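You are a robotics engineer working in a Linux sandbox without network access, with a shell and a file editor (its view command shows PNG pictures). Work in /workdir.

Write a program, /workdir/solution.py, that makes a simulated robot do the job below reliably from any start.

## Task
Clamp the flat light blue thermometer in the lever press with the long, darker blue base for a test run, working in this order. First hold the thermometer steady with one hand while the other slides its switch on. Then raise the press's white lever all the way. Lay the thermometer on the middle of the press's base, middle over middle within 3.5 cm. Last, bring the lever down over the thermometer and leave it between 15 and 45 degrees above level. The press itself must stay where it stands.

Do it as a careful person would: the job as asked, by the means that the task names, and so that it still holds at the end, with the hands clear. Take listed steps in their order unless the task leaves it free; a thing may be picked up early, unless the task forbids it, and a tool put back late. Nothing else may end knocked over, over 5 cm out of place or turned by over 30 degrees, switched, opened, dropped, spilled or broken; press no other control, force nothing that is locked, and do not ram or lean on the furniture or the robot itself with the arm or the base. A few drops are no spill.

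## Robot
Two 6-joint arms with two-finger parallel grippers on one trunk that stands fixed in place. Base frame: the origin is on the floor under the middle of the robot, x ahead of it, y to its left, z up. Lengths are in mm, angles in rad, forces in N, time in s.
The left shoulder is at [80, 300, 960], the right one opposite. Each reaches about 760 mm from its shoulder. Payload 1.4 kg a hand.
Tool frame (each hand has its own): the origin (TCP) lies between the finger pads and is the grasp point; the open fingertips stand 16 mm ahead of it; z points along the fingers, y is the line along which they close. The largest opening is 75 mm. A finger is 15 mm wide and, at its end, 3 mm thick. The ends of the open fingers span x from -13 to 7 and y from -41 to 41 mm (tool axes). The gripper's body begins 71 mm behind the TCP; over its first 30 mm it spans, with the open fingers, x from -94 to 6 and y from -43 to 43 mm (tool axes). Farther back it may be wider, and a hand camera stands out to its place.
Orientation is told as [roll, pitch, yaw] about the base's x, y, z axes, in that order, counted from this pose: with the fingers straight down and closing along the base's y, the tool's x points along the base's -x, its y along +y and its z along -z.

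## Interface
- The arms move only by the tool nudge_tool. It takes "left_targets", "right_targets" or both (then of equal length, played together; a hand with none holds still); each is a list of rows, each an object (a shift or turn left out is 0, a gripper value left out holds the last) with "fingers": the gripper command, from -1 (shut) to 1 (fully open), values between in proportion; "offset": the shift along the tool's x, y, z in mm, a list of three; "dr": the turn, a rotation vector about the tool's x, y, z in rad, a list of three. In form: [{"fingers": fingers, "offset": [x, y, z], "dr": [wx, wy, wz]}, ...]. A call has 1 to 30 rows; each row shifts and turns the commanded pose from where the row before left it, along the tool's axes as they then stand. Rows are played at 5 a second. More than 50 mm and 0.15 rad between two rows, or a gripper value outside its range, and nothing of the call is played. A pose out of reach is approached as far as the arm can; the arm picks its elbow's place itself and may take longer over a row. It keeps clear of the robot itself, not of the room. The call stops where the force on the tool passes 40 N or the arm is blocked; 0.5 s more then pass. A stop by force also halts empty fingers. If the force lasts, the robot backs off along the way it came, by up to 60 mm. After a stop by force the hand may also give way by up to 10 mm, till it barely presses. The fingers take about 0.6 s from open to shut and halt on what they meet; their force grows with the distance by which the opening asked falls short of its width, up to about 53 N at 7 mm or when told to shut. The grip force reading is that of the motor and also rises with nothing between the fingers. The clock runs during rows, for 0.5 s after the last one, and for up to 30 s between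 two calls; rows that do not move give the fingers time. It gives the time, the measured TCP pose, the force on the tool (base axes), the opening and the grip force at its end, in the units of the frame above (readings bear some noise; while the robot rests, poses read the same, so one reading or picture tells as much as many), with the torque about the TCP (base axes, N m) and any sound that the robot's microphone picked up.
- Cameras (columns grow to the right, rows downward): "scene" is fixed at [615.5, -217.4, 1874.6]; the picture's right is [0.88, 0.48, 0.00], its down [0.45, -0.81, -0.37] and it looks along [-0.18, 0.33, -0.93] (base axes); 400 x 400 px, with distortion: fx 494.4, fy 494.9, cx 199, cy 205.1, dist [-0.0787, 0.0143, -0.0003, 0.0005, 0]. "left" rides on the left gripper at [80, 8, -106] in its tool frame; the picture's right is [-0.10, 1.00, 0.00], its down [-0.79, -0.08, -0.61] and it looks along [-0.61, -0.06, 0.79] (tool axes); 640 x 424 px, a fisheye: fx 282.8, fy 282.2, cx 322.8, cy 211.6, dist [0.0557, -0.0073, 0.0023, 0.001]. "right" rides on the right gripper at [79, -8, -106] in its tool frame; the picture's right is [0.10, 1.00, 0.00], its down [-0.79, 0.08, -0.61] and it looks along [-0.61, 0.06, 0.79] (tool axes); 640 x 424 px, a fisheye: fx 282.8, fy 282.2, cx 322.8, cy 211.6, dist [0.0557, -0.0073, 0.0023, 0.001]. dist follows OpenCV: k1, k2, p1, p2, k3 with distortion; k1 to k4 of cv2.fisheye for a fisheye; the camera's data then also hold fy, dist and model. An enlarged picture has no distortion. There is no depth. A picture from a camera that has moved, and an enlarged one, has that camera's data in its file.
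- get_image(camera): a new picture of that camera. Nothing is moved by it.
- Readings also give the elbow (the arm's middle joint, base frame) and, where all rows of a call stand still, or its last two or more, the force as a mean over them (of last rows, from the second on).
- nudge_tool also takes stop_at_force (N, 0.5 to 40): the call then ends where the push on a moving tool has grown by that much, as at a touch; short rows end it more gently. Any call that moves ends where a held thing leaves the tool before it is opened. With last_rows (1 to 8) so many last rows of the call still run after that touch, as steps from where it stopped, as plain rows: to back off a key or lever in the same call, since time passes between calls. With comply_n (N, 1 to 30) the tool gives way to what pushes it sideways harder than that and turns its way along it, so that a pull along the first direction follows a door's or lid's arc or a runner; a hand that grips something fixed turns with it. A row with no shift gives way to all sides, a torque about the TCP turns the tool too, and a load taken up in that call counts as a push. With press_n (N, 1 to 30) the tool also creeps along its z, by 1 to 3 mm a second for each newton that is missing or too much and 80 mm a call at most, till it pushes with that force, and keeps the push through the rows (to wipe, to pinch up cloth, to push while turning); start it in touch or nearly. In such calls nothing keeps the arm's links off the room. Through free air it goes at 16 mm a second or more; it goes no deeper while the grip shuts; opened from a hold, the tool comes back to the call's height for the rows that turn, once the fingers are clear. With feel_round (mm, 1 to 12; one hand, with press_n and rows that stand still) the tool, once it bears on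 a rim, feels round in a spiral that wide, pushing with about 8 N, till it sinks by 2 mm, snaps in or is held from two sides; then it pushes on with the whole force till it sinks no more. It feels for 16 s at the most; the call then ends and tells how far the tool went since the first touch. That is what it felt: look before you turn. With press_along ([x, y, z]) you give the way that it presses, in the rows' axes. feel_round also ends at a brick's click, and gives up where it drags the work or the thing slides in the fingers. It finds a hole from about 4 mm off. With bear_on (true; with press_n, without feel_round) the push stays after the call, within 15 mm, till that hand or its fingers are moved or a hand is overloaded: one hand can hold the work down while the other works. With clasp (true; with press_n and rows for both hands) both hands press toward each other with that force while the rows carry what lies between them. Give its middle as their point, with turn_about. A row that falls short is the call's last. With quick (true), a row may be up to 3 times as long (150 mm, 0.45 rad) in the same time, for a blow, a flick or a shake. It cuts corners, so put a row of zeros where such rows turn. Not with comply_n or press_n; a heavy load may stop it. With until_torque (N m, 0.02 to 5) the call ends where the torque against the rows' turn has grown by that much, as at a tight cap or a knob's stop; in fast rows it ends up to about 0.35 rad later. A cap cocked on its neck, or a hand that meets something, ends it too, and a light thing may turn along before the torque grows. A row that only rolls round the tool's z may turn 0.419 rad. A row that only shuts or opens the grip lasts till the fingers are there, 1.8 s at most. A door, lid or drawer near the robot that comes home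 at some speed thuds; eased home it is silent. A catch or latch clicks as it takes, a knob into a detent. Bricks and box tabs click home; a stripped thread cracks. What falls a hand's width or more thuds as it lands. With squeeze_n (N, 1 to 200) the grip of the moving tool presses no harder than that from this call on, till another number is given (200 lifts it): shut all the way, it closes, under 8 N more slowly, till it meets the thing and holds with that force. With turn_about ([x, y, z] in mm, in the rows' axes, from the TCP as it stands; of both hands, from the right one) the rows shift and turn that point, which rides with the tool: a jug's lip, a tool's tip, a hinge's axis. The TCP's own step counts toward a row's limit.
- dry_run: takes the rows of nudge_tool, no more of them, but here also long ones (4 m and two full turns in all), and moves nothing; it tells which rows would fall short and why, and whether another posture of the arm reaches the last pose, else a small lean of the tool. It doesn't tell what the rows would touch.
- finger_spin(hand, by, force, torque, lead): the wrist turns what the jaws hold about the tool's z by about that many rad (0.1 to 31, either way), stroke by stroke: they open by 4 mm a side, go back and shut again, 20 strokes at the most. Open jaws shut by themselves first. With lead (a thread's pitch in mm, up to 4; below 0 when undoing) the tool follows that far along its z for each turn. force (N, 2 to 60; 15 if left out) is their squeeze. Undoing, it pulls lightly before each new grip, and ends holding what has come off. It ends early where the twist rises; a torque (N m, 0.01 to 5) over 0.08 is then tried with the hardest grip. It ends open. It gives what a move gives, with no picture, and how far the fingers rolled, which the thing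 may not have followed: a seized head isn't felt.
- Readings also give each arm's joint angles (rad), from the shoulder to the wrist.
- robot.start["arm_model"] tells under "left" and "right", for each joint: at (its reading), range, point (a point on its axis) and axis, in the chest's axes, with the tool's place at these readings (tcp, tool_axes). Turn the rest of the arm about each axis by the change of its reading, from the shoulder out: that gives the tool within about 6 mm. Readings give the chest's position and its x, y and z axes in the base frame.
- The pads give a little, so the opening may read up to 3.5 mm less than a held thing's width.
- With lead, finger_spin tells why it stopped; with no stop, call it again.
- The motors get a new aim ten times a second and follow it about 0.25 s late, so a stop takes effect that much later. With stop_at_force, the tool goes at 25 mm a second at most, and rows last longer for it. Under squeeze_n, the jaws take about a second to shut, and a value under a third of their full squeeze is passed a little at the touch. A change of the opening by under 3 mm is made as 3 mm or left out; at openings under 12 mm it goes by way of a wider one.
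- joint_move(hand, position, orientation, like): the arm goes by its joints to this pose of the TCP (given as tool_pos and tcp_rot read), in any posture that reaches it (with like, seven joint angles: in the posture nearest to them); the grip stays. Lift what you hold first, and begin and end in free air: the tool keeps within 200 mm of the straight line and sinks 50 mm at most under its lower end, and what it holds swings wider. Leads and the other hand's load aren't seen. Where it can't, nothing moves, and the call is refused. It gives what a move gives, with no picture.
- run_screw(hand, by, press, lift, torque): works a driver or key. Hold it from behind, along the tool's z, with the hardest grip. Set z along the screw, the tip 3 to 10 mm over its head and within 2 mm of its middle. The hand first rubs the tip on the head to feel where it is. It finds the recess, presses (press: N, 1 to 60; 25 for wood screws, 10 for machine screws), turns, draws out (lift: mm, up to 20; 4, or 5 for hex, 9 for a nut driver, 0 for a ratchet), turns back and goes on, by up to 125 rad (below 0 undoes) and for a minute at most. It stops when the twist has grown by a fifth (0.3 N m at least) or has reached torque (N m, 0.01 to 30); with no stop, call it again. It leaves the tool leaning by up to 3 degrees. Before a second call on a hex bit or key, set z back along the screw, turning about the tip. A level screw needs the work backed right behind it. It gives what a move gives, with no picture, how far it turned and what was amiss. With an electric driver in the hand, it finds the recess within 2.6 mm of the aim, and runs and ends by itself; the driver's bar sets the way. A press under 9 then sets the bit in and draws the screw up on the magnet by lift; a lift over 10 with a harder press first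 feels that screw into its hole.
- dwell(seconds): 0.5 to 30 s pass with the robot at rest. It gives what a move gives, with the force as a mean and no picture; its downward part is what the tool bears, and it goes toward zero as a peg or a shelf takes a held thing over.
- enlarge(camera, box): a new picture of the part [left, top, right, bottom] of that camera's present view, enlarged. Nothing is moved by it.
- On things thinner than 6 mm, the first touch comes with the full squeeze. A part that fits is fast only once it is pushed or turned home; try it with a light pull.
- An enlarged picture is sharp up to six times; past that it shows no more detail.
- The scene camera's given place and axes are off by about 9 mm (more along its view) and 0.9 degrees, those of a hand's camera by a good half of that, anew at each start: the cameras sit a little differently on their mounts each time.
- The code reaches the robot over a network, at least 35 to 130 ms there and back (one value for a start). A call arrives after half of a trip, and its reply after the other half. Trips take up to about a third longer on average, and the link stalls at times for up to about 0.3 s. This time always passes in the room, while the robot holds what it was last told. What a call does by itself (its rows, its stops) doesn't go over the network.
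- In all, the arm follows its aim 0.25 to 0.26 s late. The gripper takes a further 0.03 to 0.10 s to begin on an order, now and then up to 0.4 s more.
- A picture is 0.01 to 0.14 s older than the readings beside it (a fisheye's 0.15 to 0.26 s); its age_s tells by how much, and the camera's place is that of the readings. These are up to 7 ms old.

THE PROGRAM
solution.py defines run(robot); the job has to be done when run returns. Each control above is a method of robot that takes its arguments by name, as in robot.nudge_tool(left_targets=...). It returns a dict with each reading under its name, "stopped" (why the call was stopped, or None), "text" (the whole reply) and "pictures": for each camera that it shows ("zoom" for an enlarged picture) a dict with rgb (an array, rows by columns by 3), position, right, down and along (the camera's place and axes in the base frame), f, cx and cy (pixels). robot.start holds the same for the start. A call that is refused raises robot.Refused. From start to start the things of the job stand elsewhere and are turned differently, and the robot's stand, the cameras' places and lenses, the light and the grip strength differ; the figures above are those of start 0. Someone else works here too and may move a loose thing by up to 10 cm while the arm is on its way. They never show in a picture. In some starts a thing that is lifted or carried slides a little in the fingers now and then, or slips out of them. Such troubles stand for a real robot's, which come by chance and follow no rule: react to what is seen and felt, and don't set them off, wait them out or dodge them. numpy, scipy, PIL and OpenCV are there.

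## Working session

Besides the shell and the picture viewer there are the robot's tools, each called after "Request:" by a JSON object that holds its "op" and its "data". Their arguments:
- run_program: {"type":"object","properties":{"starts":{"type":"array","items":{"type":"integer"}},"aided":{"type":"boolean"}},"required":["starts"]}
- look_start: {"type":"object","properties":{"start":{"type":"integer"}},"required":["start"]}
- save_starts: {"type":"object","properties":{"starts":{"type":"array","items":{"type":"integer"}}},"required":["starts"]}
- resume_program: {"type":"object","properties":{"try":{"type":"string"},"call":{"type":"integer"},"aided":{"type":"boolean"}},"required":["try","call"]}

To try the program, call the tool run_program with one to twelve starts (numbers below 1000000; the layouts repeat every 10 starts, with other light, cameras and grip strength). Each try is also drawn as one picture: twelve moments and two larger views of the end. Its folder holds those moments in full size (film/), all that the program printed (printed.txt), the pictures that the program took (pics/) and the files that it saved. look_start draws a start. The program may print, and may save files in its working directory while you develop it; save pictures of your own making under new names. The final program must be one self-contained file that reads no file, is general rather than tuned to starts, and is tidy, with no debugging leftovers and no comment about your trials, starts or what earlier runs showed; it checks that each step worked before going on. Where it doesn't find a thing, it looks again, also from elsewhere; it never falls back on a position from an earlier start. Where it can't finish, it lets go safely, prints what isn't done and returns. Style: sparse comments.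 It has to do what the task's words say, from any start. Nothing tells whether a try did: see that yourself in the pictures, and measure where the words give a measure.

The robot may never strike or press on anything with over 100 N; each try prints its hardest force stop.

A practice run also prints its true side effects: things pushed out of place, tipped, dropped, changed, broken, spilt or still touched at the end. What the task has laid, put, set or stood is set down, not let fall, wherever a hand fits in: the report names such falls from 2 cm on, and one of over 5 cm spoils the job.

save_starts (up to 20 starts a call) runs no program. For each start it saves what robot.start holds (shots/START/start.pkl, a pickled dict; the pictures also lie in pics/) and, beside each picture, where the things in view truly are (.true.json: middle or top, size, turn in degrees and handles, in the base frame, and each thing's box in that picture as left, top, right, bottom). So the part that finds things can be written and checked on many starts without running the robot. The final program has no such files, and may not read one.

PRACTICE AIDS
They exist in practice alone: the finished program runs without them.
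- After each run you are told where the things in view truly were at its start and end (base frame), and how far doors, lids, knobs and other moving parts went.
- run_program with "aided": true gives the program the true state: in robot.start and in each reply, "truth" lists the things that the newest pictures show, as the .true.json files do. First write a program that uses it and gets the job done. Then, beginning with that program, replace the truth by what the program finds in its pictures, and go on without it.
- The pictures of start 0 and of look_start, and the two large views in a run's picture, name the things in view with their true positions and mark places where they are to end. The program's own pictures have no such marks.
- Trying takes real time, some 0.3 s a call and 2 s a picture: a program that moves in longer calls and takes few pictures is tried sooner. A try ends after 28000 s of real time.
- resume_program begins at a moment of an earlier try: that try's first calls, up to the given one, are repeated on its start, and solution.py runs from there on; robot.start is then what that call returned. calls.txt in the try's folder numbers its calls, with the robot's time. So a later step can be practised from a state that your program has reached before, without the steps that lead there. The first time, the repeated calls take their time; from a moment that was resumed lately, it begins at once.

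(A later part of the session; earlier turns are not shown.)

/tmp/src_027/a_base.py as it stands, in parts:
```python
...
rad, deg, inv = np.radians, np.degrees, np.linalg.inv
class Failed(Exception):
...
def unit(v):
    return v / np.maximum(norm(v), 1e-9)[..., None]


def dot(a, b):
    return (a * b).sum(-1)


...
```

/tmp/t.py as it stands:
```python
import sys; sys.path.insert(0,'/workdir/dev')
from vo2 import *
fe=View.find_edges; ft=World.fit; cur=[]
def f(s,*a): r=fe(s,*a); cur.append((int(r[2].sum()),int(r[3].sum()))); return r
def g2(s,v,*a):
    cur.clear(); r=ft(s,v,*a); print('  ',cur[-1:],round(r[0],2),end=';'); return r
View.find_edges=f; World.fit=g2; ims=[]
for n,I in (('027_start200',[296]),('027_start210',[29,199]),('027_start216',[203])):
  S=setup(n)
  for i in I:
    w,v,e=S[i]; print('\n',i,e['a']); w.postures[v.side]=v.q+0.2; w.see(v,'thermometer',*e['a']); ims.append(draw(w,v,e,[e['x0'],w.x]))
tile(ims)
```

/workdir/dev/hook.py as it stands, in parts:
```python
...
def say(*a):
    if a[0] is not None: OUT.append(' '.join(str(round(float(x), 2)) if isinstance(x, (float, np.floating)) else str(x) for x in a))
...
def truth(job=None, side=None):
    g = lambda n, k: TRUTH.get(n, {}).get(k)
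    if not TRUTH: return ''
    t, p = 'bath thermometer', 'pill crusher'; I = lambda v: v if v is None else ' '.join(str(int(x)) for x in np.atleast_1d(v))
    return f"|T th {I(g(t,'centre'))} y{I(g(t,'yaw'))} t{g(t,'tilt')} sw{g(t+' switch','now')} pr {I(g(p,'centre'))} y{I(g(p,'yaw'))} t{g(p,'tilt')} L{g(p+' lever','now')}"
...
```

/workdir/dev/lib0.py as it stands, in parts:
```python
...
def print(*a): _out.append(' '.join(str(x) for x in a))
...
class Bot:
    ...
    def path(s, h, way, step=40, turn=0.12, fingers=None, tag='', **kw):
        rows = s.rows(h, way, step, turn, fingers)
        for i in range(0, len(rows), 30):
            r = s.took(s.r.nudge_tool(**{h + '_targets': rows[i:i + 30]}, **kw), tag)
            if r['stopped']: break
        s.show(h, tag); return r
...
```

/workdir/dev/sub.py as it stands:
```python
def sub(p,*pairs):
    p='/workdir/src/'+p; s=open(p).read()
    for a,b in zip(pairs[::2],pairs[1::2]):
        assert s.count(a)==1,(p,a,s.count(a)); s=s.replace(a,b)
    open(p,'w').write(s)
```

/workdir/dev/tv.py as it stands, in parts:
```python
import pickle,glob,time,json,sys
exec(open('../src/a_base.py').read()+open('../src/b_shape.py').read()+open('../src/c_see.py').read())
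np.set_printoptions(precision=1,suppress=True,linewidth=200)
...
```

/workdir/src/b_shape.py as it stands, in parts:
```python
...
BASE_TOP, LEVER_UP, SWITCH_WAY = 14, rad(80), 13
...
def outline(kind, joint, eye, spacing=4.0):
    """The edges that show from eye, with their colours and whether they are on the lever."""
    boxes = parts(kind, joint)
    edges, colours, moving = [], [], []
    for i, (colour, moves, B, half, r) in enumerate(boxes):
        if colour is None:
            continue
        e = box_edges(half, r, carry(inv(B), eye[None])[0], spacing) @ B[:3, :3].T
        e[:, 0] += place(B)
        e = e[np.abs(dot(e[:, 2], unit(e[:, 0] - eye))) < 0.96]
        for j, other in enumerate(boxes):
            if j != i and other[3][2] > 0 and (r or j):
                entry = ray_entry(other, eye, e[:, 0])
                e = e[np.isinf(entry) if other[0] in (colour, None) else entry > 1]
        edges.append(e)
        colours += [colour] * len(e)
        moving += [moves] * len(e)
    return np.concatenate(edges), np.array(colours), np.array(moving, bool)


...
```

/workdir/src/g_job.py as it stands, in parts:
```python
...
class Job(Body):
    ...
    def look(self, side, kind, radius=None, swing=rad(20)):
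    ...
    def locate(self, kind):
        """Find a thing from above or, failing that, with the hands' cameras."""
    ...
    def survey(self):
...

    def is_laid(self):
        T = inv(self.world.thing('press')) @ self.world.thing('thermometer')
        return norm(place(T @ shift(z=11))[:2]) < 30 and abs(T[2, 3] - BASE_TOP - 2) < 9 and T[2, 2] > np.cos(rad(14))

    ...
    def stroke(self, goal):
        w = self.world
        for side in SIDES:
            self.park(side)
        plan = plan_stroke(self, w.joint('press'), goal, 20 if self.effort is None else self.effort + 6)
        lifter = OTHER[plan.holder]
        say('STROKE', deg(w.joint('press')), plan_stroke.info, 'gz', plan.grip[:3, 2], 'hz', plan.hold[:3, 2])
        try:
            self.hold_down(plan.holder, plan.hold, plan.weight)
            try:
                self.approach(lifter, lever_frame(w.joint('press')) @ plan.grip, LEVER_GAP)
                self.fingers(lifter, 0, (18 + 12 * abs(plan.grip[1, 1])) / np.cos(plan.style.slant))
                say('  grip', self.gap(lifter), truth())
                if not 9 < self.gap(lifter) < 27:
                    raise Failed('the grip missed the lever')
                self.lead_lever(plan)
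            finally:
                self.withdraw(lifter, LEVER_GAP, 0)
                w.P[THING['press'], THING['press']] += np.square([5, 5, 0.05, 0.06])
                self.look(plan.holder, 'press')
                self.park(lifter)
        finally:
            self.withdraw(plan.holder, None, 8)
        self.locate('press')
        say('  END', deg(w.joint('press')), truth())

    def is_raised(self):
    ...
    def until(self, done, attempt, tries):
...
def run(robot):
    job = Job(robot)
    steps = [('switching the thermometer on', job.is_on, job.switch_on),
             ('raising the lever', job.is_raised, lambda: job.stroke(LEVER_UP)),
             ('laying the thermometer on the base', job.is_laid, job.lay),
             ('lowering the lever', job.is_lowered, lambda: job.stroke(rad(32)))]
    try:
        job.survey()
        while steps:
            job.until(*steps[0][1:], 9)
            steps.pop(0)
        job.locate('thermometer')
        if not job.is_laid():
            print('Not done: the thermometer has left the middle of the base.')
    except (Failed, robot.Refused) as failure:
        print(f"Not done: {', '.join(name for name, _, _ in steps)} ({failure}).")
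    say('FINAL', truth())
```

View /tmp/a.png

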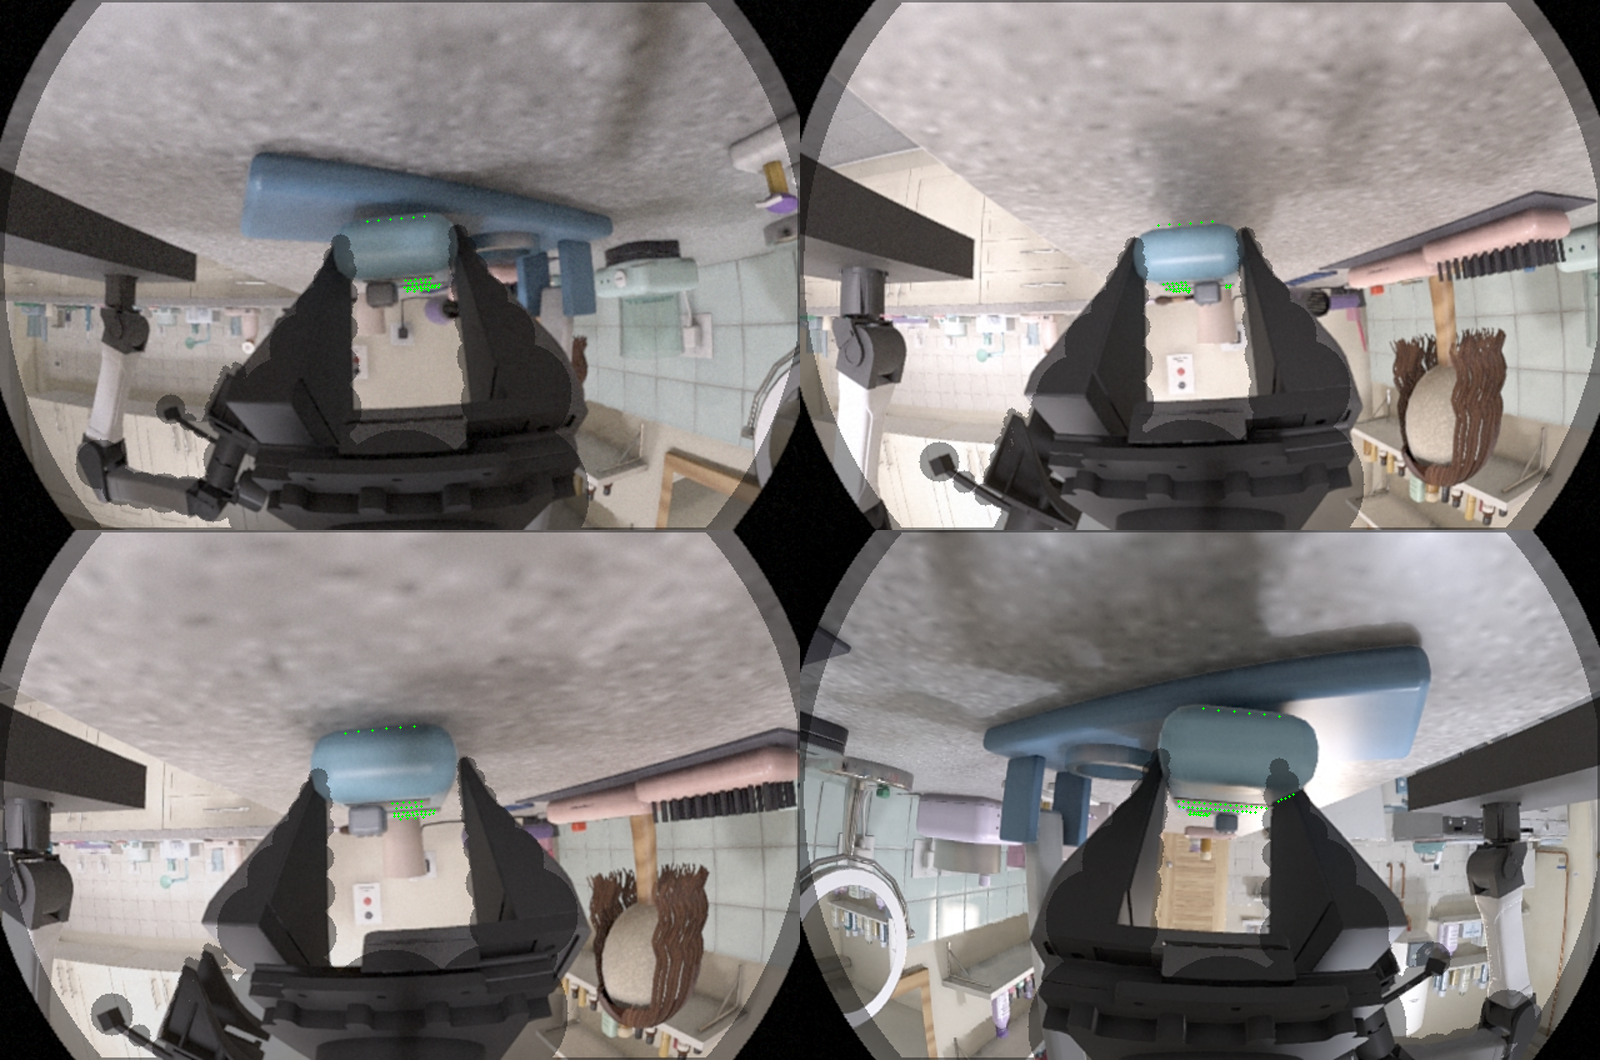

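```bash
cd /workdir; export OMP_NUM_THREADS=1; python - <<'E'
import sys; sys.path.insert(0,'/workdir/dev')
from sub import sub
sub('b_shape.py',"""        e = e[np.abs(dot(e[:, 2], unit(e[:, 0] - eye))) < 0.96]
""","""        sight = unit(eye - e[:, 0])
        e = e[(np.abs(dot(e[:, 2], sight)) < 0.96) & ((sight[:, 2] > 0.17) | (r > 0))]
""")
sub('g_job.py',
"""    def is_laid(self):
""","""    def is_laid(self, within=26):
""","[:2]) < 30 and","[:2]) < within and",
"""        self.locate('press')
        say('  END'""","""        self.locate('press')
        self.look('scene', 'thermometer', 30)
        say('  END'""",
"""    steps = [('switching the thermometer on', job.is_on, job.switch_on),
             ('raising the lever', job.is_raised, lambda: job.stroke(LEVER_UP)),
             ('laying the thermometer on the base', job.is_laid, job.lay),
             ('lowering the lever', job.is_lowered, lambda: job.stroke(rad(32)))]
    try:
        job.survey()
        while steps:
            job.until(*steps[0][1:], 9)
            steps.pop(0)
        job.locate('thermometer')
        if not job.is_laid():
            print('Not done: the thermometer has left the middle of the base.')
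    except (Failed, robot.Refused) as failure:
        print(f"Not done: {', '.join(name for name, _, _ in steps)} ({failure}).")
""","""    steps = [('switching the thermometer on', job.is_on, job.switch_on),
             ('raising the lever', job.is_raised, lambda: job.stroke(LEVER_UP)),
             ('laying the thermometer on the base', job.is_laid, job.lay),
             ('lowering the lever', job.is_lowered, lambda: job.stroke(rad(32)))]
    to_do = steps[:]
    try:
        job.survey()
        for _ in range(2):
            while to_do:
                job.until(*to_do[0][1:], 12)
                to_do.pop(0)
            to_do = steps[1:]
            job.locate('thermometer')
            if job.is_laid(33):
                say('FINAL', truth())
                return
        raise Failed('the thermometer has left the middle of the base')
    except (Failed, robot.Refused) as failure:
        print(f"Not done: {', '.join(name for name, _, _ in to_do)} ({failure}).")
""")
E
sh dev/mk.sh; python /tmp/t.py | tr '\n' ' '; cat dev/tv.py | head -30
```

```text
  296 (30, np.float64(0.3490658503988659), 0.55)    [] 0;   [(24, 30)] 0;   [] 0;   [] 0;  29 (30, np.float64(0.3490658503988659), 0.55)    [] 0;   [] 0;   [(15, 24)] 0;   [] 0;  199 (130, np.float64(0.3490658503988659), 0.55)    [] 0;   [(23, 57)] 0;   [] 0;   [(18, 27)] 0;  203 (30, np.float64(0.3490658503988659), 0.55)    [] 0;   [(11, 21)] 0;   [(21, 30)] 0;   [] 0;import pickle,glob,time,json,sys
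exec(open('../src/a_base.py').read()+open('../src/b_shape.py').read()+open('../src/c_see.py').read())
np.set_printoptions(precision=1,suppress=True,linewidth=200)
def read(S,h): return pose(Rotation.from_euler('xyz',S[h+'_tcp_rot']).as_matrix()@DOWN,S[h+'_tool_pos'])
_fit=World.fit; LOG=[]
def fit(s,*a):
    r=_fit(s,*a); LOG.append((round(float(r[0]),2),int(r[1]))); return r
World.fit=fit
if __name__=='__main__':
  for f in sorted(glob.glob('../shots/*/start.pkl'),key=lambda f:int(f.split('/')[2]))[:int(sys.argv[1])]:
    st=pickle.load(open(f,'rb')); tr={t['name']:t for t in json.load(open(f[:-9]+'pics/000_scene.true.json'))['things']}
    arms={h:Arm(st,h) for h in SIDES}; w=World(arms,880); out=[f.split('/')[2]]; t0=time.time()
    for h in SIDES:
        LOG.clear(); ok=w.see_fingers(View(st['pictures'][h],h,arms[h],arms[h].solve(read(st,h))[0]),75); out+=[ok,max(LOG)]
    v=View(st['pictures']['scene'])
    for kind,name in (('press','pill crusher'),('thermometer','bath thermometer')):
        if kind=='press': w.doubt(THING[kind],[300,300,3,.01],[550,0,0,0])
        else: w.doubt(THING[kind],[300,300,3,.2,.003,.003],[550,0,0,0,0,0])
        LOG.clear(); ok=w.see(v,kind,400,np.pi); T=w.thing(kind)
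        out+=[ok,LOG[1:],(place(T)-tr[name]['centre'])[:2],round(deg(wrap(heading(T)-rad(tr[name]['yaw']+(kind!='press')*90))),1)]
    print(*out,round(w.top),round(time.time()-t0,1))
```

Request:
{"op": "run_program", "data": {"starts": [230,231,232,233,234,235,236,237,238,239], "aided": true}}

```text
start 230: the program ran to its end; ended at 733 s after 439 calls; force stops 0; side effects: none; picture: runs/028_start230/film.png
truly, at the start (base frame, mm): bath thermometer middle [591.0, -47.0, 891.0], turned -90.0 degrees; bath thermometer switch middle [556.0, -41.0, 907.0], slid to 0.0 (shut 0.0, open 13.0); pill crusher lever middle [577.0, 121.0, 926.0], turned to -0.0 degrees (shut 0.0, open 80.0); pill crusher middle [572.0, 123.0, 910.0], turned -22.0 degrees; brush cup middle [548.0, -530.0, 928.0], turned 0.0 degrees; press-on nail holder middle [678.0, 280.0, 894.0], turned -90.0 degrees; heated hair brush switch middle [698.0, -271.0, 916.0], slid to -0.0 (shut 0.0, open 13.0); powder brush middle [520.0, -650.0, 888.0], turned 0.0 degrees; comb middle [683.0, -450.0, 883.0], turned -90.0 degrees; heat mat middle [698.0, -180.0, 881.0], turned -90.0 degrees; nail lamp start button middle [693.0, 415.0, 968.0], slid to -0.0 (shut 0.0, open 3.0); heated hair brush middle [698.0, -180.0, 901.0], turned -90.0 degrees; left vanity bench cupboard door middle [437.0, 380.0, 495.0], turned to 0.0 degrees (shut 0.0, open 94.0); press-on nail holder middle [733.0, 280.0, 894.0], turned -90.0 degrees; powder brush middle [520.0, -685.0, 888.0], turned 0.0 degrees
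truly, at the end (base frame, mm): bath thermometer middle [561.0, 138.0, 905.0], turned -164.0 degrees; bath thermometer switch middle [545.0, 170.0, 921.0], slid to 13.0 (shut 0.0, open 13.0); pill crusher lever middle [594.0, 131.0, 968.0], turned to 31.9 degrees (shut 0.0, open 80.0); pill crusher middle [579.0, 135.0, 910.0], turned -13.0 degrees; brush cup middle [548.0, -530.0, 928.0], turned 0.0 degrees; press-on nail holder middle [678.0, 280.0, 894.0], turned -90.0 degrees; nail lamp start button middle [693.0, 415.0, 968.0], slid to -0.0 (shut 0.0, open 3.0); heated hair brush switch middle [698.0, -271.0, 916.0], slid to -0.0 (shut 0.0, open 13.0); powder brush middle [520.0, -650.0, 888.0], turned 0.0 degrees; comb middle [683.0, -450.0, 883.0], turned -90.0 degrees; heat mat middle [698.0, -180.0, 881.0], turned -90.0 degrees; heated hair brush middle [698.0, -180.0, 901.0], turned -90.0 degrees
truly, parts that move: bath thermometer switch slides from 0 (shut) to 13 (open) mm: 0 at the start, 0 to 13 on the way, 13 at the end; pill crusher lever turns from 0 (shut) to 80 (open) degrees: -0 at the start, -0 to 80 on the way, 31.9 at the end; heated hair brush switch slides from 0 (shut) to 13 (open) mm: -0 at the start, -0 to -0 on the way, -0 at the end; nail lamp start button slides from 0 (shut) to 3 (open) mm: -0 at the start, -0 to -0 on the way, -0 at the end; left vanity bench cupboard door turns from 0 (shut) to 94 (open) degrees: 0 at the start, 0 to 0 on the way, 0 at the end; powder compact lid turns from 0 (shut) to 125 (open) degrees: -0 at the start, -0 to -0 on the way, -0 at the end; make-up mirror switch slides from 0 (shut) to 13 (open) mm: 0 at the start, 0 to 0 on the way, 0 at the end; make-up mirror head turns from 0 (shut) to 30 (open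) degrees: 0 at the start, 0 to 0 on the way, 0 at the end

start 231: the program ran to its end; ended at 649 s after 407 calls; force stops 0; side effects: none; picture: runs/028_start231/film.png
truly, at the start (base frame, mm): bath thermometer middle [540.0, -86.0, 891.0], turned -90.0 degrees; bath thermometer switch middle [505.0, -80.0, 907.0], slid to 0.0 (shut 0.0, open 13.0); pill crusher lever middle [574.0, 188.0, 926.0], turned to -0.0 degrees (shut 0.0, open 80.0); pill crusher middle [572.0, 193.0, 910.0], turned -64.0 degrees; brush cup middle [548.0, -480.0, 928.0], turned 0.0 degrees; powder brush middle [520.0, -600.0, 888.0], turned 0.0 degrees; press-on nail holder middle [678.0, 330.0, 894.0], turned -90.0 degrees; powder brush middle [520.0, -635.0, 888.0], turned 0.0 degrees; comb middle [683.0, -400.0, 883.0], turned -90.0 degrees; heated hair brush switch middle [698.0, -221.0, 916.0], slid to -0.0 (shut 0.0, open 13.0); heat mat middle [698.0, -130.0, 881.0], turned -90.0 degrees; press-on nail holder middle [733.0, 330.0, 894.0], turned -90.0 degrees; nail lamp start button middle [693.0, 465.0, 968.0], slid to -0.0 (shut 0.0, open 3.0); left vanity bench cupboard door middle [437.0, 430.0, 495.0], turned to 0.0 degrees (shut 0.0, open 94.0); heated hair brush middle [698.0, -130.0, 901.0], turned -90.0 degrees
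truly, at the end (base frame, mm): bath thermometer middle [585.0, 217.0, 905.0], turned -101.0 degrees; bath thermometer switch middle [550.0, 217.0, 921.0], slid to 13.0 (shut 0.0, open 13.0); pill crusher lever middle [578.0, 177.0, 966.0], turned to 30.1 degrees (shut 0.0, open 80.0); pill crusher middle [573.0, 190.0, 910.0], turned -68.0 degrees; brush cup middle [548.0, -480.0, 928.0], turned 0.0 degrees; powder brush middle [520.0, -600.0, 888.0], turned 0.0 degrees; press-on nail holder middle [678.0, 330.0, 894.0], turned -90.0 degrees; powder brush middle [520.0, -635.0, 888.0], turned 0.0 degrees; heated hair brush switch middle [698.0, -221.0, 916.0], slid to -0.0 (shut 0.0, open 13.0); nail lamp start button middle [693.0, 465.0, 968.0], slid to -0.0 (shut 0.0, open 3.0); comb middle [683.0, -400.0, 883.0], turned -90.0 degrees; press-on nail holder middle [733.0, 330.0, 894.0], turned -90.0 degrees
truly, parts that move: bath thermometer switch slides from 0 (shut) to 13 (open) mm: 0 at the start, 0 to 13 on the way, 13 at the end; pill crusher lever turns from 0 (shut) to 80 (open) degrees: -0 at the start, -0 to 80 on the way, 30.1 at the end; heated hair brush switch slides from 0 (shut) to 13 (open) mm: -0 at the start, -0 to -0 on the way, -0 at the end; nail lamp start button slides from 0 (shut) to 3 (open) mm: -0 at the start, -0 to -0 on the way, -0 at the end; left vanity bench cupboard door turns from 0 (shut) to 94 (open) degrees: 0 at the start, 0 to 0 on the way, 0 at the end; powder compact lid turns from 0 (shut) to 125 (open) degrees: -0 at the start, -0 to -0 on the way, -0 at the end; make-up mirror switch slides from 0 (shut) to 13 (open) mm: 0 at the start, 0 to 0 on the way, 0 at the end; brush washer start button slides from 0 (shut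) to 3 (open) mm: -0 at the start, -0 to -0 on the way, -0 at the end

start 232: the program ran to its end; ended at 563 s after 330 calls; force stops 0; side effects: none; picture: runs/028_start232/film.png
truly, at the start (base frame, mm): bath thermometer middle [473.0, -78.0, 891.0], turned -90.0 degrees; bath thermometer switch middle [438.0, -72.0, 907.0], slid to 0.0 (shut 0.0, open 13.0); pill crusher lever middle [485.0, 167.0, 926.0], turned to -0.0 degrees (shut 0.0, open 80.0); pill crusher middle [489.0, 163.0, 910.0], turned 134.0 degrees; brush cup middle [498.0, -480.0, 928.0], turned 0.0 degrees; press-on nail holder middle [628.0, 330.0, 894.0], turned -90.0 degrees; powder brush middle [470.0, -600.0, 888.0], turned 0.0 degrees; comb middle [633.0, -400.0, 883.0], turned -90.0 degrees; heated hair brush switch middle [648.0, -221.0, 916.0], slid to -0.0 (shut 0.0, open 13.0); powder brush middle [470.0, -635.0, 888.0], turned 0.0 degrees; press-on nail holder middle [683.0, 330.0, 894.0], turned -90.0 degrees; heat mat middle [648.0, -130.0, 881.0], turned -90.0 degrees; nail lamp start button middle [643.0, 465.0, 968.0], slid to -0.0 (shut 0.0, open 3.0); heated hair brush middle [648.0, -130.0, 901.0], turned -90.0 degrees; left vanity bench cupboard door middle [387.0, 430.0, 495.0], turned to 0.0 degrees (shut 0.0, open 94.0); nail lamp middle [673.0, 510.0, 922.0], turned -90.0 degrees
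truly, at the end (base frame, mm): bath thermometer middle [495.0, 150.0, 905.0], turned 143.0 degrees; bath thermometer switch middle [511.0, 182.0, 921.0], slid to 13.0 (shut 0.0, open 13.0); pill crusher lever middle [478.0, 189.0, 969.0], turned to 32.7 degrees (shut 0.0, open 80.0); pill crusher middle [490.0, 178.0, 910.0], turned 138.0 degrees; brush cup middle [498.0, -480.0, 928.0], turned 0.0 degrees; press-on nail holder middle [628.0, 330.0, 894.0], turned -90.0 degrees; heated hair brush switch middle [648.0, -221.0, 916.0], slid to -0.0 (shut 0.0, open 13.0); powder brush middle [470.0, -600.0, 888.0], turned 0.0 degrees; comb middle [633.0, -400.0, 883.0], turned -90.0 degrees; nail lamp start button middle [643.0, 465.0, 968.0], slid to -0.0 (shut 0.0, open 3.0); press-on nail holder middle [683.0, 330.0, 894.0], turned -90.0 degrees; powder brush middle [470.0, -635.0, 888.0], turned 0.0 degrees; heat mat middle [648.0, -130.0, 881.0], turned -90.0 degrees; heated hair brush middle [648.0, -130.0, 901.0], turned -90.0 degrees; nail lamp middle [673.0, 510.0, 922.0], turned -90.0 degrees
truly, parts that move: bath thermometer switch slides from 0 (shut) to 13 (open) mm: 0 at the start, 0 to 13 on the way, 13 at the end; pill crusher lever turns from 0 (shut) to 80 (open) degrees: -0 at the start, -0 to 80 on the way, 32.7 at the end; heated hair brush switch slides from 0 (shut) to 13 (open) mm: -0 at the start, -0 to -0 on the way, -0 at the end; nail lamp start button slides from 0 (shut) to 3 (open) mm: -0 at the start, -0 to -0 on the way, -0 at the end; left vanity bench cupboard door turns from 0 (shut) to 94 (open) degrees: 0 at the start, 0 to 0 on the way, 0 at the end; powder compact lid turns from 0 (shut) to 125 (open) degrees: -0 at the start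, -0 to -0 on the way, -0 at the end; brush washer start button slides from 0 (shut) to 3 (open) mm: -0 at the start, -0 to -0 on the way, -0 at the end; felt bit turns from 0 (shut) to 360 (open) degrees: -0 at the start, -0 to -0 on the way, -0 at the end

start 233: the program ran to its end; ended at 296 s after 138 calls; force stops 0; side effects: none; picture: runs/028_start233/film.png
truly, at the start (base frame, mm): bath thermometer middle [559.0, -109.0, 891.0], turned -90.0 degrees; bath thermometer switch middle [524.0, -103.0, 907.0], slid to 0.0 (shut 0.0, open 13.0); pill crusher lever middle [560.0, 37.0, 926.0], turned to -0.0 degrees (shut 0.0, open 80.0); pill crusher middle [555.0, 36.0, 910.0], turned 13.0 degrees; press-on nail holder middle [728.0, 230.0, 894.0], turned -90.0 degrees; brush cup middle [598.0, -580.0, 928.0], turned 0.0 degrees; heated hair brush switch middle [748.0, -321.0, 916.0], slid to -0.0 (shut 0.0, open 13.0); heat mat middle [748.0, -230.0, 881.0], turned -90.0 degrees; nail lamp start button middle [743.0, 365.0, 968.0], slid to -0.0 (shut 0.0, open 3.0); heated hair brush middle [748.0, -230.0, 901.0], turned -90.0 degrees; press-on nail holder middle [783.0, 230.0, 894.0], turned -90.0 degrees; comb middle [733.0, -500.0, 883.0], turned -90.0 degrees; left vanity bench cupboard door middle [487.0, 330.0, 495.0], turned to 0.0 degrees (shut 0.0, open 94.0); nail lamp middle [773.0, 410.0, 922.0], turned -90.0 degrees; powder brush middle [570.0, -700.0, 888.0], turned 0.0 degrees; right vanity bench cupboard door middle [487.0, -130.0, 495.0], turned to 0.0 degrees (shut 0.0, open 94.0)
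truly, at the end (base frame, mm): bath thermometer middle [486.0, -190.0, 891.0], turned -172.0 degrees; bath thermometer switch middle [487.0, -155.0, 907.0], slid to 0.0 (shut 0.0, open 13.0); pill crusher lever middle [560.0, 37.0, 926.0], turned to -0.0 degrees (shut 0.0, open 80.0); pill crusher middle [555.0, 36.0, 910.0], turned 13.0 degrees; nail lamp start button middle [743.0, 365.0, 968.0], slid to -0.0 (shut 0.0, open 3.0); press-on nail holder middle [728.0, 230.0, 894.0], turned -90.0 degrees; brush cup middle [598.0, -580.0, 928.0], turned 0.0 degrees; heated hair brush switch middle [748.0, -321.0, 916.0], slid to -0.0 (shut 0.0, open 13.0); heated hair brush middle [748.0, -230.0, 901.0], turned -90.0 degrees; heat mat middle [748.0, -230.0, 881.0], turned -90.0 degrees; nail lamp middle [773.0, 410.0, 922.0], turned -90.0 degrees; press-on nail holder middle [783.0, 230.0, 894.0], turned -90.0 degrees; comb middle [733.0, -500.0, 883.0], turned -90.0 degrees; nail polish cap middle [746.0, 565.0, 936.0], turned -63.0 degrees
truly, parts that move: bath thermometer switch slides from 0 (shut) to 13 (open) mm: 0 at the start, 0 to 0 on the way, 0 at the end; pill crusher lever turns from 0 (shut) to 80 (open) degrees: -0 at the start, -0 to -0 on the way, -0 at the end; heated hair brush switch slides from 0 (shut) to 13 (open) mm: -0 at the start, -0 to -0 on the way, -0 at the end; nail lamp start button slides from 0 (shut) to 3 (open) mm: -0 at the start, -0 to -0 on the way, -0 at the end; left vanity bench cupboard door turns from 0 (shut) to 94 (open) degrees: 0 at the start, 0 to 0 on the way, 0 at the end; right vanity bench cupboard door turns from 0 (shut) to 94 (open) degrees: 0 at the start, 0 to 0 on the way, 0 at the end; powder compact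 lid turns from 0 (shut) to 125 (open) degrees: -0 at the start, -0 to -0 on the way, -0 at the end; make-up mirror switch slides from 0 (shut) to 13 (open) mm: 0 at the start, 0 to 0 on the way, 0 at the end
Not done: switching the thermometer on, raising the lever, laying the thermometer on the base, lowering the lever (the thermometer was not where the fingers went).

start 234: the program ran to its end; ended at 1011 s after 580 calls; force stops 0; side effects: none; picture: runs/028_start234/film.png
truly, at the start (base frame, mm): bath thermometer middle [505.0, -115.0, 891.0], turned -90.0 degrees; bath thermometer switch middle [470.0, -109.0, 907.0], slid to 0.0 (shut 0.0, open 13.0); pill crusher lever middle [490.0, 35.0, 926.0], turned to -0.0 degrees (shut 0.0, open 80.0); pill crusher middle [488.0, 40.0, 910.0], turned -72.0 degrees; brush cup middle [498.0, -480.0, 928.0], turned 0.0 degrees; press-on nail holder middle [628.0, 330.0, 894.0], turned -90.0 degrees; powder brush middle [470.0, -600.0, 888.0], turned 0.0 degrees; comb middle [633.0, -400.0, 883.0], turned -90.0 degrees; heated hair brush switch middle [648.0, -221.0, 916.0], slid to -0.0 (shut 0.0, open 13.0); powder brush middle [470.0, -635.0, 888.0], turned 0.0 degrees; press-on nail holder middle [683.0, 330.0, 894.0], turned -90.0 degrees; heat mat middle [648.0, -130.0, 881.0], turned -90.0 degrees; nail lamp start button middle [643.0, 465.0, 968.0], slid to -0.0 (shut 0.0, open 3.0); heated hair brush middle [648.0, -130.0, 901.0], turned -90.0 degrees; left vanity bench cupboard door middle [387.0, 430.0, 495.0], turned to 0.0 degrees (shut 0.0, open 94.0); nail lamp middle [673.0, 510.0, 922.0], turned -90.0 degrees
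truly, at the end (base frame, mm): bath thermometer middle [517.0, 73.0, 905.0], turned 82.0 degrees; bath thermometer switch middle [553.0, 75.0, 921.0], slid to 13.0 (shut 0.0, open 13.0); pill crusher lever middle [535.0, 37.0, 969.0], turned to 32.2 degrees (shut 0.0, open 80.0); pill crusher middle [529.0, 51.0, 910.0], turned -69.0 degrees; brush cup middle [498.0, -480.0, 928.0], turned 0.0 degrees; press-on nail holder middle [628.0, 330.0, 894.0], turned -90.0 degrees; powder brush middle [470.0, -600.0, 888.0], turned 0.0 degrees; heated hair brush switch middle [648.0, -221.0, 916.0], slid to -0.0 (shut 0.0, open 13.0); nail lamp start button middle [643.0, 465.0, 968.0], slid to -0.0 (shut 0.0, open 3.0); comb middle [633.0, -400.0, 883.0], turned -90.0 degrees; powder brush middle [470.0, -635.0, 888.0], turned 0.0 degrees; press-on nail holder middle [683.0, 330.0, 894.0], turned -90.0 degrees; heat mat middle [648.0, -130.0, 881.0], turned -90.0 degrees; heated hair brush middle [648.0, -130.0, 901.0], turned -90.0 degrees; nail lamp middle [673.0, 510.0, 922.0], turned -90.0 degrees
truly, parts that move: bath thermometer switch slides from 0 (shut) to 13 (open) mm: 0 at the start, 0 to 13 on the way, 13 at the end; pill crusher lever turns from 0 (shut) to 80 (open) degrees: -0 at the start, -0 to 80 on the way, 32.2 at the end; heated hair brush switch slides from 0 (shut) to 13 (open) mm: -0 at the start, -0 to -0 on the way, -0 at the end; nail lamp start button slides from 0 (shut) to 3 (open) mm: -0 at the start, -0 to -0 on the way, -0 at the end; left vanity bench cupboard door turns from 0 (shut) to 94 (open) degrees: 0 at the start, 0 to 0 on the way, 0 at the end; powder compact lid turns from 0 (shut) to 125 (open) degrees: -0 at the start,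 -0 to -0 on the way, -0 at the end; brush washer start button slides from 0 (shut) to 3 (open) mm: -0 at the start, -0 to -0 on the way, -0 at the end; felt bit turns from 0 (shut) to 360 (open) degrees: -0 at the start, -0 to -0 on the way, -0 at the end

start 235: the program ran to its end; ended at 598 s after 358 calls; force stops 0; side effects: none; picture: runs/028_start235/film.png
truly, at the start (base frame, mm): bath thermometer middle [545.0, -128.0, 891.0], turned -90.0 degrees; bath thermometer switch middle [510.0, -122.0, 907.0], slid to 0.0 (shut 0.0, open 13.0); pill crusher lever middle [541.0, 144.0, 926.0], turned to -0.0 degrees (shut 0.0, open 80.0); pill crusher middle [542.0, 139.0, 910.0], turned 104.0 degrees; brush cup middle [498.0, -480.0, 928.0], turned 0.0 degrees; press-on nail holder middle [628.0, 330.0, 894.0], turned -90.0 degrees; powder brush middle [470.0, -600.0, 888.0], turned 0.0 degrees; comb middle [633.0, -400.0, 883.0], turned -90.0 degrees; heated hair brush switch middle [648.0, -221.0, 916.0], slid to -0.0 (shut 0.0, open 13.0); powder brush middle [470.0, -635.0, 888.0], turned 0.0 degrees; press-on nail holder middle [683.0, 330.0, 894.0], turned -90.0 degrees; nail lamp start button middle [643.0, 465.0, 968.0], slid to -0.0 (shut 0.0, open 3.0); heat mat middle [648.0, -130.0, 881.0], turned -90.0 degrees; heated hair brush middle [648.0, -130.0, 901.0], turned -90.0 degrees; left vanity bench cupboard door middle [387.0, 430.0, 495.0], turned to 0.0 degrees (shut 0.0, open 94.0); nail lamp middle [673.0, 510.0, 922.0], turned -90.0 degrees
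truly, at the end (base frame, mm): bath thermometer middle [550.0, 137.0, 905.0], turned -67.0 degrees; bath thermometer switch middle [520.0, 117.0, 921.0], slid to 13.0 (shut 0.0, open 13.0); pill crusher lever middle [539.0, 163.0, 967.0], turned to 30.8 degrees (shut 0.0, open 80.0); pill crusher middle [543.0, 149.0, 910.0], turned 104.0 degrees; brush cup middle [498.0, -480.0, 928.0], turned 0.0 degrees; powder brush middle [470.0, -600.0, 888.0], turned 0.0 degrees; press-on nail holder middle [628.0, 330.0, 894.0], turned -90.0 degrees; heated hair brush switch middle [648.0, -221.0, 916.0], slid to -0.0 (shut 0.0, open 13.0); comb middle [633.0, -400.0, 883.0], turned -90.0 degrees; nail lamp start button middle [643.0, 465.0, 968.0], slid to -0.0 (shut 0.0, open 3.0); powder brush middle [470.0, -635.0, 888.0], turned 0.0 degrees; heat mat middle [648.0, -130.0, 881.0], turned -90.0 degrees; heated hair brush middle [648.0, -130.0, 901.0], turned -90.0 degrees; press-on nail holder middle [683.0, 330.0, 894.0], turned -90.0 degrees
truly, parts that move: bath thermometer switch slides from 0 (shut) to 13 (open) mm: 0 at the start, 0 to 13 on the way, 13 at the end; pill crusher lever turns from 0 (shut) to 80 (open) degrees: -0 at the start, -0 to 80 on the way, 30.8 at the end; heated hair brush switch slides from 0 (shut) to 13 (open) mm: -0 at the start, -0 to -0 on the way, -0 at the end; nail lamp start button slides from 0 (shut) to 3 (open) mm: -0 at the start, -0 to -0 on the way, -0 at the end; left vanity bench cupboard door turns from 0 (shut) to 94 (open) degrees: 0 at the start, 0 to 0 on the way, 0 at the end; powder compact lid turns from 0 (shut) to 125 (open) degrees: -0 at the start, -0 to -0 on the way, -0 at the end; brush washer start button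 slides from 0 (shut) to 3 (open) mm: -0 at the start, -0 to -0 on the way, -0 at the end; felt bit turns from 0 (shut) to 360 (open) degrees: -0 at the start, -0 to -0 on the way, -0 at the end

start 236: the program ran to its end; ended at 406 s after 240 calls; force stops 0; side effects: none; picture: runs/028_start236/film.png
truly, at the start (base frame, mm): bath thermometer middle [535.0, -257.0, 891.0], turned -90.0 degrees; bath thermometer switch middle [500.0, -251.0, 907.0], slid to 0.0 (shut 0.0, open 13.0); pill crusher lever middle [546.0, 5.0, 926.0], turned to -0.0 degrees (shut 0.0, open 80.0); pill crusher middle [541.0, 2.0, 910.0], turned 29.0 degrees; brush cup middle [548.0, -580.0, 928.0], turned 0.0 degrees; press-on nail holder middle [678.0, 230.0, 894.0], turned -90.0 degrees; heated hair brush switch middle [698.0, -321.0, 916.0], slid to -0.0 (shut 0.0, open 13.0); heat mat middle [698.0, -230.0, 881.0], turned -90.0 degrees; nail lamp start button middle [693.0, 365.0, 968.0], slid to -0.0 (shut 0.0, open 3.0); heated hair brush middle [698.0, -230.0, 901.0], turned -90.0 degrees; left vanity bench cupboard door middle [437.0, 330.0, 495.0], turned to 0.0 degrees (shut 0.0, open 94.0); comb middle [683.0, -500.0, 883.0], turned -90.0 degrees; press-on nail holder middle [733.0, 230.0, 894.0], turned -90.0 degrees; powder brush middle [520.0, -700.0, 888.0], turned 0.0 degrees; nail lamp middle [723.0, 410.0, 922.0], turned -90.0 degrees; right vanity bench cupboard door middle [437.0, -130.0, 495.0], turned to 0.0 degrees (shut 0.0, open 94.0)
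truly, at the end (base frame, mm): bath thermometer middle [524.0, -3.0, 905.0], turned 178.0 degrees; bath thermometer switch middle [519.0, 32.0, 921.0], slid to 13.0 (shut 0.0, open 13.0); pill crusher lever middle [555.0, 10.0, 968.0], turned to 31.7 degrees (shut 0.0, open 80.0); pill crusher middle [541.0, 3.0, 910.0], turned 27.0 degrees; brush cup middle [548.0, -580.0, 928.0], turned 0.0 degrees; nail lamp start button middle [693.0, 365.0, 968.0], slid to -0.0 (shut 0.0, open 3.0); press-on nail holder middle [678.0, 230.0, 894.0], turned -90.0 degrees; heated hair brush middle [698.0, -230.0, 901.0], turned -90.0 degrees; heat mat middle [698.0, -230.0, 881.0], turned -90.0 degrees; press-on nail holder middle [733.0, 230.0, 894.0], turned -90.0 degrees; nail lamp middle [723.0, 410.0, 922.0], turned -90.0 degrees
truly, parts that move: bath thermometer switch slides from 0 (shut) to 13 (open) mm: 0 at the start, 0 to 13 on the way, 13 at the end; pill crusher lever turns from 0 (shut) to 80 (open) degrees: -0 at the start, -0 to 80 on the way, 31.7 at the end; heated hair brush switch slides from 0 (shut) to 13 (open) mm: -0 at the start, -0 to -0 on the way, -0 at the end; nail lamp start button slides from 0 (shut) to 3 (open) mm: -0 at the start, -0 to -0 on the way, -0 at the end; left vanity bench cupboard door turns from 0 (shut) to 94 (open) degrees: 0 at the start, 0 to 0 on the way, 0 at the end; right vanity bench cupboard door turns from 0 (shut) to 94 (open) degrees: 0 at the start, 0 to 0 on the way, 0 at the end; powder compact lid turns from 0 (shut) to 125 (open) degrees: -0 at the start, -0 to -0 on the way, -0 at the end; make-up mirror switch slides from 0 (shut) to 13 (open) mm: 0 at the start, 0 to 0 on the way, 0 at the end

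start 237: the program ran to its end; ended at 555 s after 324 calls; force stops 0; side effects: none; picture: runs/028_start237/film.png
truly, at the start (base frame, mm): bath thermometer middle [545.0, -65.0, 891.0], turned -90.0 degrees; bath thermometer switch middle [510.0, -59.0, 907.0], slid to 0.0 (shut 0.0, open 13.0); pill crusher lever middle [519.0, 58.0, 926.0], turned to -0.0 degrees (shut 0.0, open 80.0); pill crusher middle [514.0, 56.0, 910.0], turned 22.0 degrees; brush cup middle [548.0, -530.0, 928.0], turned 0.0 degrees; press-on nail holder middle [678.0, 280.0, 894.0], turned -90.0 degrees; heated hair brush switch middle [698.0, -271.0, 916.0], slid to -0.0 (shut 0.0, open 13.0); powder brush middle [520.0, -650.0, 888.0], turned 0.0 degrees; comb middle [683.0, -450.0, 883.0], turned -90.0 degrees; heat mat middle [698.0, -180.0, 881.0], turned -90.0 degrees; nail lamp start button middle [693.0, 415.0, 968.0], slid to -0.0 (shut 0.0, open 3.0); heated hair brush middle [698.0, -180.0, 901.0], turned -90.0 degrees; left vanity bench cupboard door middle [437.0, 380.0, 495.0], turned to 0.0 degrees (shut 0.0, open 94.0); press-on nail holder middle [733.0, 280.0, 894.0], turned -90.0 degrees; powder brush middle [520.0, -685.0, 888.0], turned 0.0 degrees
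truly, at the end (base frame, mm): bath thermometer middle [499.0, 53.0, 905.0], turned 173.0 degrees; bath thermometer switch middle [496.0, 88.0, 921.0], slid to 13.0 (shut 0.0, open 13.0); pill crusher lever middle [530.0, 62.0, 968.0], turned to 32.0 degrees (shut 0.0, open 80.0); pill crusher middle [516.0, 56.0, 910.0], turned 22.0 degrees; brush cup middle [548.0, -530.0, 928.0], turned 0.0 degrees; press-on nail holder middle [678.0, 280.0, 894.0], turned -90.0 degrees; nail lamp start button middle [693.0, 415.0, 968.0], slid to -0.0 (shut 0.0, open 3.0); heat mat middle [698.0, -180.0, 881.0], turned -90.0 degrees; heated hair brush middle [698.0, -180.0, 901.0], turned -90.0 degrees; comb middle [683.0, -450.0, 883.0], turned -90.0 degrees; powder brush middle [520.0, -650.0, 888.0], turned 0.0 degrees; press-on nail holder middle [733.0, 280.0, 894.0], turned -90.0 degrees
truly, parts that move: bath thermometer switch slides from 0 (shut) to 13 (open) mm: 0 at the start, 0 to 13 on the way, 13 at the end; pill crusher lever turns from 0 (shut) to 80 (open) degrees: -0 at the start, -0 to 80 on the way, 32 at the end; heated hair brush switch slides from 0 (shut) to 13 (open) mm: -0 at the start, -0 to -0 on the way, -0 at the end; nail lamp start button slides from 0 (shut) to 3 (open) mm: -0 at the start, -0 to -0 on the way, -0 at the end; left vanity bench cupboard door turns from 0 (shut) to 94 (open) degrees: 0 at the start, 0 to 0 on the way, 0 at the end; powder compact lid turns from 0 (shut) to 125 (open) degrees: -0 at the start, -0 to -0 on the way, -0 at the end; make-up mirror switch slides from 0 (shut) to 13 (open) mm: 0 at the start, 0 to 0 on the way, 0 at the end; felt bit turns from 0 (shut) to 360 (open) degrees: -0 at the start, -0 to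 -0 on the way, -0 at the end

start 238: the program ran to its end; ended at 509 s after 302 calls; force stops 0; side effects: none; picture: runs/028_start238/film.png
truly, at the start (base frame, mm): bath thermometer middle [628.0, -113.0, 891.0], turned -90.0 degrees; bath thermometer switch middle [593.0, -107.0, 907.0], slid to 0.0 (shut 0.0, open 13.0); pill crusher lever middle [614.0, 81.0, 926.0], turned to -0.0 degrees (shut 0.0, open 80.0); pill crusher middle [609.0, 78.0, 910.0], turned 35.0 degrees; brush cup middle [598.0, -530.0, 928.0], turned 0.0 degrees; press-on nail holder middle [728.0, 280.0, 894.0], turned -90.0 degrees; heated hair brush switch middle [748.0, -271.0, 916.0], slid to -0.0 (shut 0.0, open 13.0); comb middle [733.0, -450.0, 883.0], turned -90.0 degrees; heat mat middle [748.0, -180.0, 881.0], turned -90.0 degrees; nail lamp start button middle [743.0, 415.0, 968.0], slid to -0.0 (shut 0.0, open 3.0); powder brush middle [570.0, -650.0, 888.0], turned 0.0 degrees; heated hair brush middle [748.0, -180.0, 901.0], turned -90.0 degrees; press-on nail holder middle [783.0, 280.0, 894.0], turned -90.0 degrees; left vanity bench cupboard door middle [487.0, 380.0, 495.0], turned to 0.0 degrees (shut 0.0, open 94.0); powder brush middle [570.0, -685.0, 888.0], turned 0.0 degrees; nail lamp middle [773.0, 460.0, 922.0], turned -90.0 degrees
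truly, at the end (base frame, mm): bath thermometer middle [616.0, 68.0, 905.0], turned -148.0 degrees; bath thermometer switch middle [591.0, 94.0, 921.0], slid to 13.0 (shut 0.0, open 13.0); pill crusher lever middle [644.0, 102.0, 971.0], turned to 34.5 degrees (shut 0.0, open 80.0); pill crusher middle [630.0, 93.0, 910.0], turned 32.0 degrees; brush cup middle [598.0, -530.0, 928.0], turned 0.0 degrees; press-on nail holder middle [728.0, 280.0, 894.0], turned -90.0 degrees; nail lamp start button middle [743.0, 415.0, 968.0], slid to -0.0 (shut 0.0, open 3.0); heated hair brush switch middle [748.0, -271.0, 916.0], slid to -0.0 (shut 0.0, open 13.0); comb middle [733.0, -450.0, 883.0], turned -90.0 degrees; heat mat middle [748.0, -180.0, 881.0], turned -90.0 degrees; press-on nail holder middle [783.0, 280.0, 894.0], turned -90.0 degrees; heated hair brush middle [748.0, -180.0, 901.0], turned -90.0 degrees; powder brush middle [570.0, -650.0, 888.0], turned 0.0 degrees; nail lamp middle [773.0, 460.0, 922.0], turned -90.0 degrees; powder brush middle [570.0, -685.0, 888.0], turned 0.0 degrees; nail polish cap middle [746.0, 615.0, 936.0], turned -63.0 degrees
truly, parts that move: bath thermometer switch slides from 0 (shut) to 13 (open) mm: 0 at the start, 0 to 13 on the way, 13 at the end; pill crusher lever turns from 0 (shut) to 80 (open) degrees: -0 at the start, -0 to 80 on the way, 34.5 at the end; heated hair brush switch slides from 0 (shut) to 13 (open) mm: -0 at the start, -0 to -0 on the way, -0 at the end; nail lamp start button slides from 0 (shut) to 3 (open) mm: -0 at the start, -0 to -0 on the way, -0 at the end; left vanity bench cupboard door turns from 0 (shut) to 94 (open) degrees: 0 at the start, 0 to 0 on the way, 0 at the end; powder compact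 lid turns from 0 (shut) to 125 (open) degrees: -0 at the start, -0 to -0 on the way, -0 at the end; make-up mirror switch slides from 0 (shut) to 13 (open) mm: 0 at the start, 0 to 0 on the way, 0 at the end; felt bit turns from 0 (shut) to 360 (open) degrees: -0 at the start, -0 to -0 on the way, -0 at the end

start 239: the program ran to its end; ended at 555 s after 306 calls; force stops 0; side effects: none; picture: runs/028_start239/film.png
truly, at the start (base frame, mm): bath thermometer middle [445.0, -59.0, 891.0], turned -90.0 degrees; bath thermometer switch middle [410.0, -53.0, 907.0], slid to 0.0 (shut 0.0, open 13.0); pill crusher lever middle [483.0, 103.0, 926.0], turned to -0.0 degrees (shut 0.0, open 80.0); pill crusher middle [480.0, 98.0, 910.0], turned 57.0 degrees; press-on nail holder middle [628.0, 230.0, 894.0], turned -90.0 degrees; brush cup middle [498.0, -580.0, 928.0], turned 0.0 degrees; heated hair brush switch middle [648.0, -321.0, 916.0], slid to -0.0 (shut 0.0, open 13.0); heat mat middle [648.0, -230.0, 881.0], turned -90.0 degrees; heated hair brush middle [648.0, -230.0, 901.0], turned -90.0 degrees; comb middle [633.0, -500.0, 883.0], turned -90.0 degrees; press-on nail holder middle [683.0, 230.0, 894.0], turned -90.0 degrees; nail lamp middle [673.0, 410.0, 922.0], turned -90.0 degrees; left vanity bench cupboard door middle [387.0, 330.0, 495.0], turned to 0.0 degrees (shut 0.0, open 94.0); powder brush middle [470.0, -700.0, 888.0], turned 0.0 degrees; nail polish bottle middle [646.0, 565.0, 905.0], turned -63.0 degrees; nail polish cap middle [646.0, 565.0, 936.0], turned -63.0 degrees
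truly, at the end (base frame, mm): bath thermometer middle [476.0, 87.0, 905.0], turned -123.0 degrees; bath thermometer switch middle [442.0, 101.0, 921.0], slid to 13.0 (shut 0.0, open 13.0); pill crusher lever middle [492.0, 112.0, 970.0], turned to 33.3 degrees (shut 0.0, open 80.0); pill crusher middle [482.0, 99.0, 910.0], turned 55.0 degrees; heated hair brush switch middle [648.0, -321.0, 916.0], slid to -0.0 (shut 0.0, open 13.0); press-on nail holder middle [628.0, 230.0, 894.0], turned -90.0 degrees; brush cup middle [498.0, -580.0, 928.0], turned 0.0 degrees; heated hair brush middle [648.0, -230.0, 901.0], turned -90.0 degrees; heat mat middle [648.0, -230.0, 881.0], turned -90.0 degrees; press-on nail holder middle [683.0, 230.0, 894.0], turned -90.0 degrees; nail lamp middle [673.0, 410.0, 922.0], turned -90.0 degrees; comb middle [633.0, -500.0, 883.0], turned -90.0 degrees; nail polish cap middle [646.0, 565.0, 936.0], turned -63.0 degrees; felt bit middle [748.0, -260.0, 893.0], turned to -0.0 degrees (shut 0.0, open 360.0); nail polish bottle middle [646.0, 565.0, 905.0], turned -63.0 degrees; powder brush middle [470.0, -700.0, 888.0], turned 0.0 degrees
truly, parts that move: bath thermometer switch slides from 0 (shut) to 13 (open) mm: 0 at the start, 0 to 13 on the way, 13 at the end; pill crusher lever turns from 0 (shut) to 80 (open) degrees: -0 at the start, -0 to 80 on the way, 33.3 at the end; heated hair brush switch slides from 0 (shut) to 13 (open) mm: -0 at the start, -0 to -0 on the way, -0 at the end; left vanity bench cupboard door turns from 0 (shut) to 94 (open) degrees: 0 at the start, 0 to 0 on the way, 0 at the end; powder compact lid turns from 0 (shut) to 125 (open) degrees: -0 at the start, -0 to -0 on the way, -0 at the end;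 make-up mirror switch slides from 0 (shut) to 13 (open) mm: 0 at the start, 0 to 0 on the way, 0 at the end; nail lamp start button slides from 0 (shut) to 3 (open) mm: -0 at the start, -0 to -0 on the way, -0 at the end; brush washer start button slides from 0 (shut) to 3 (open) mm: -0 at the start, -0 to -0 on the way, -0 at the end
```

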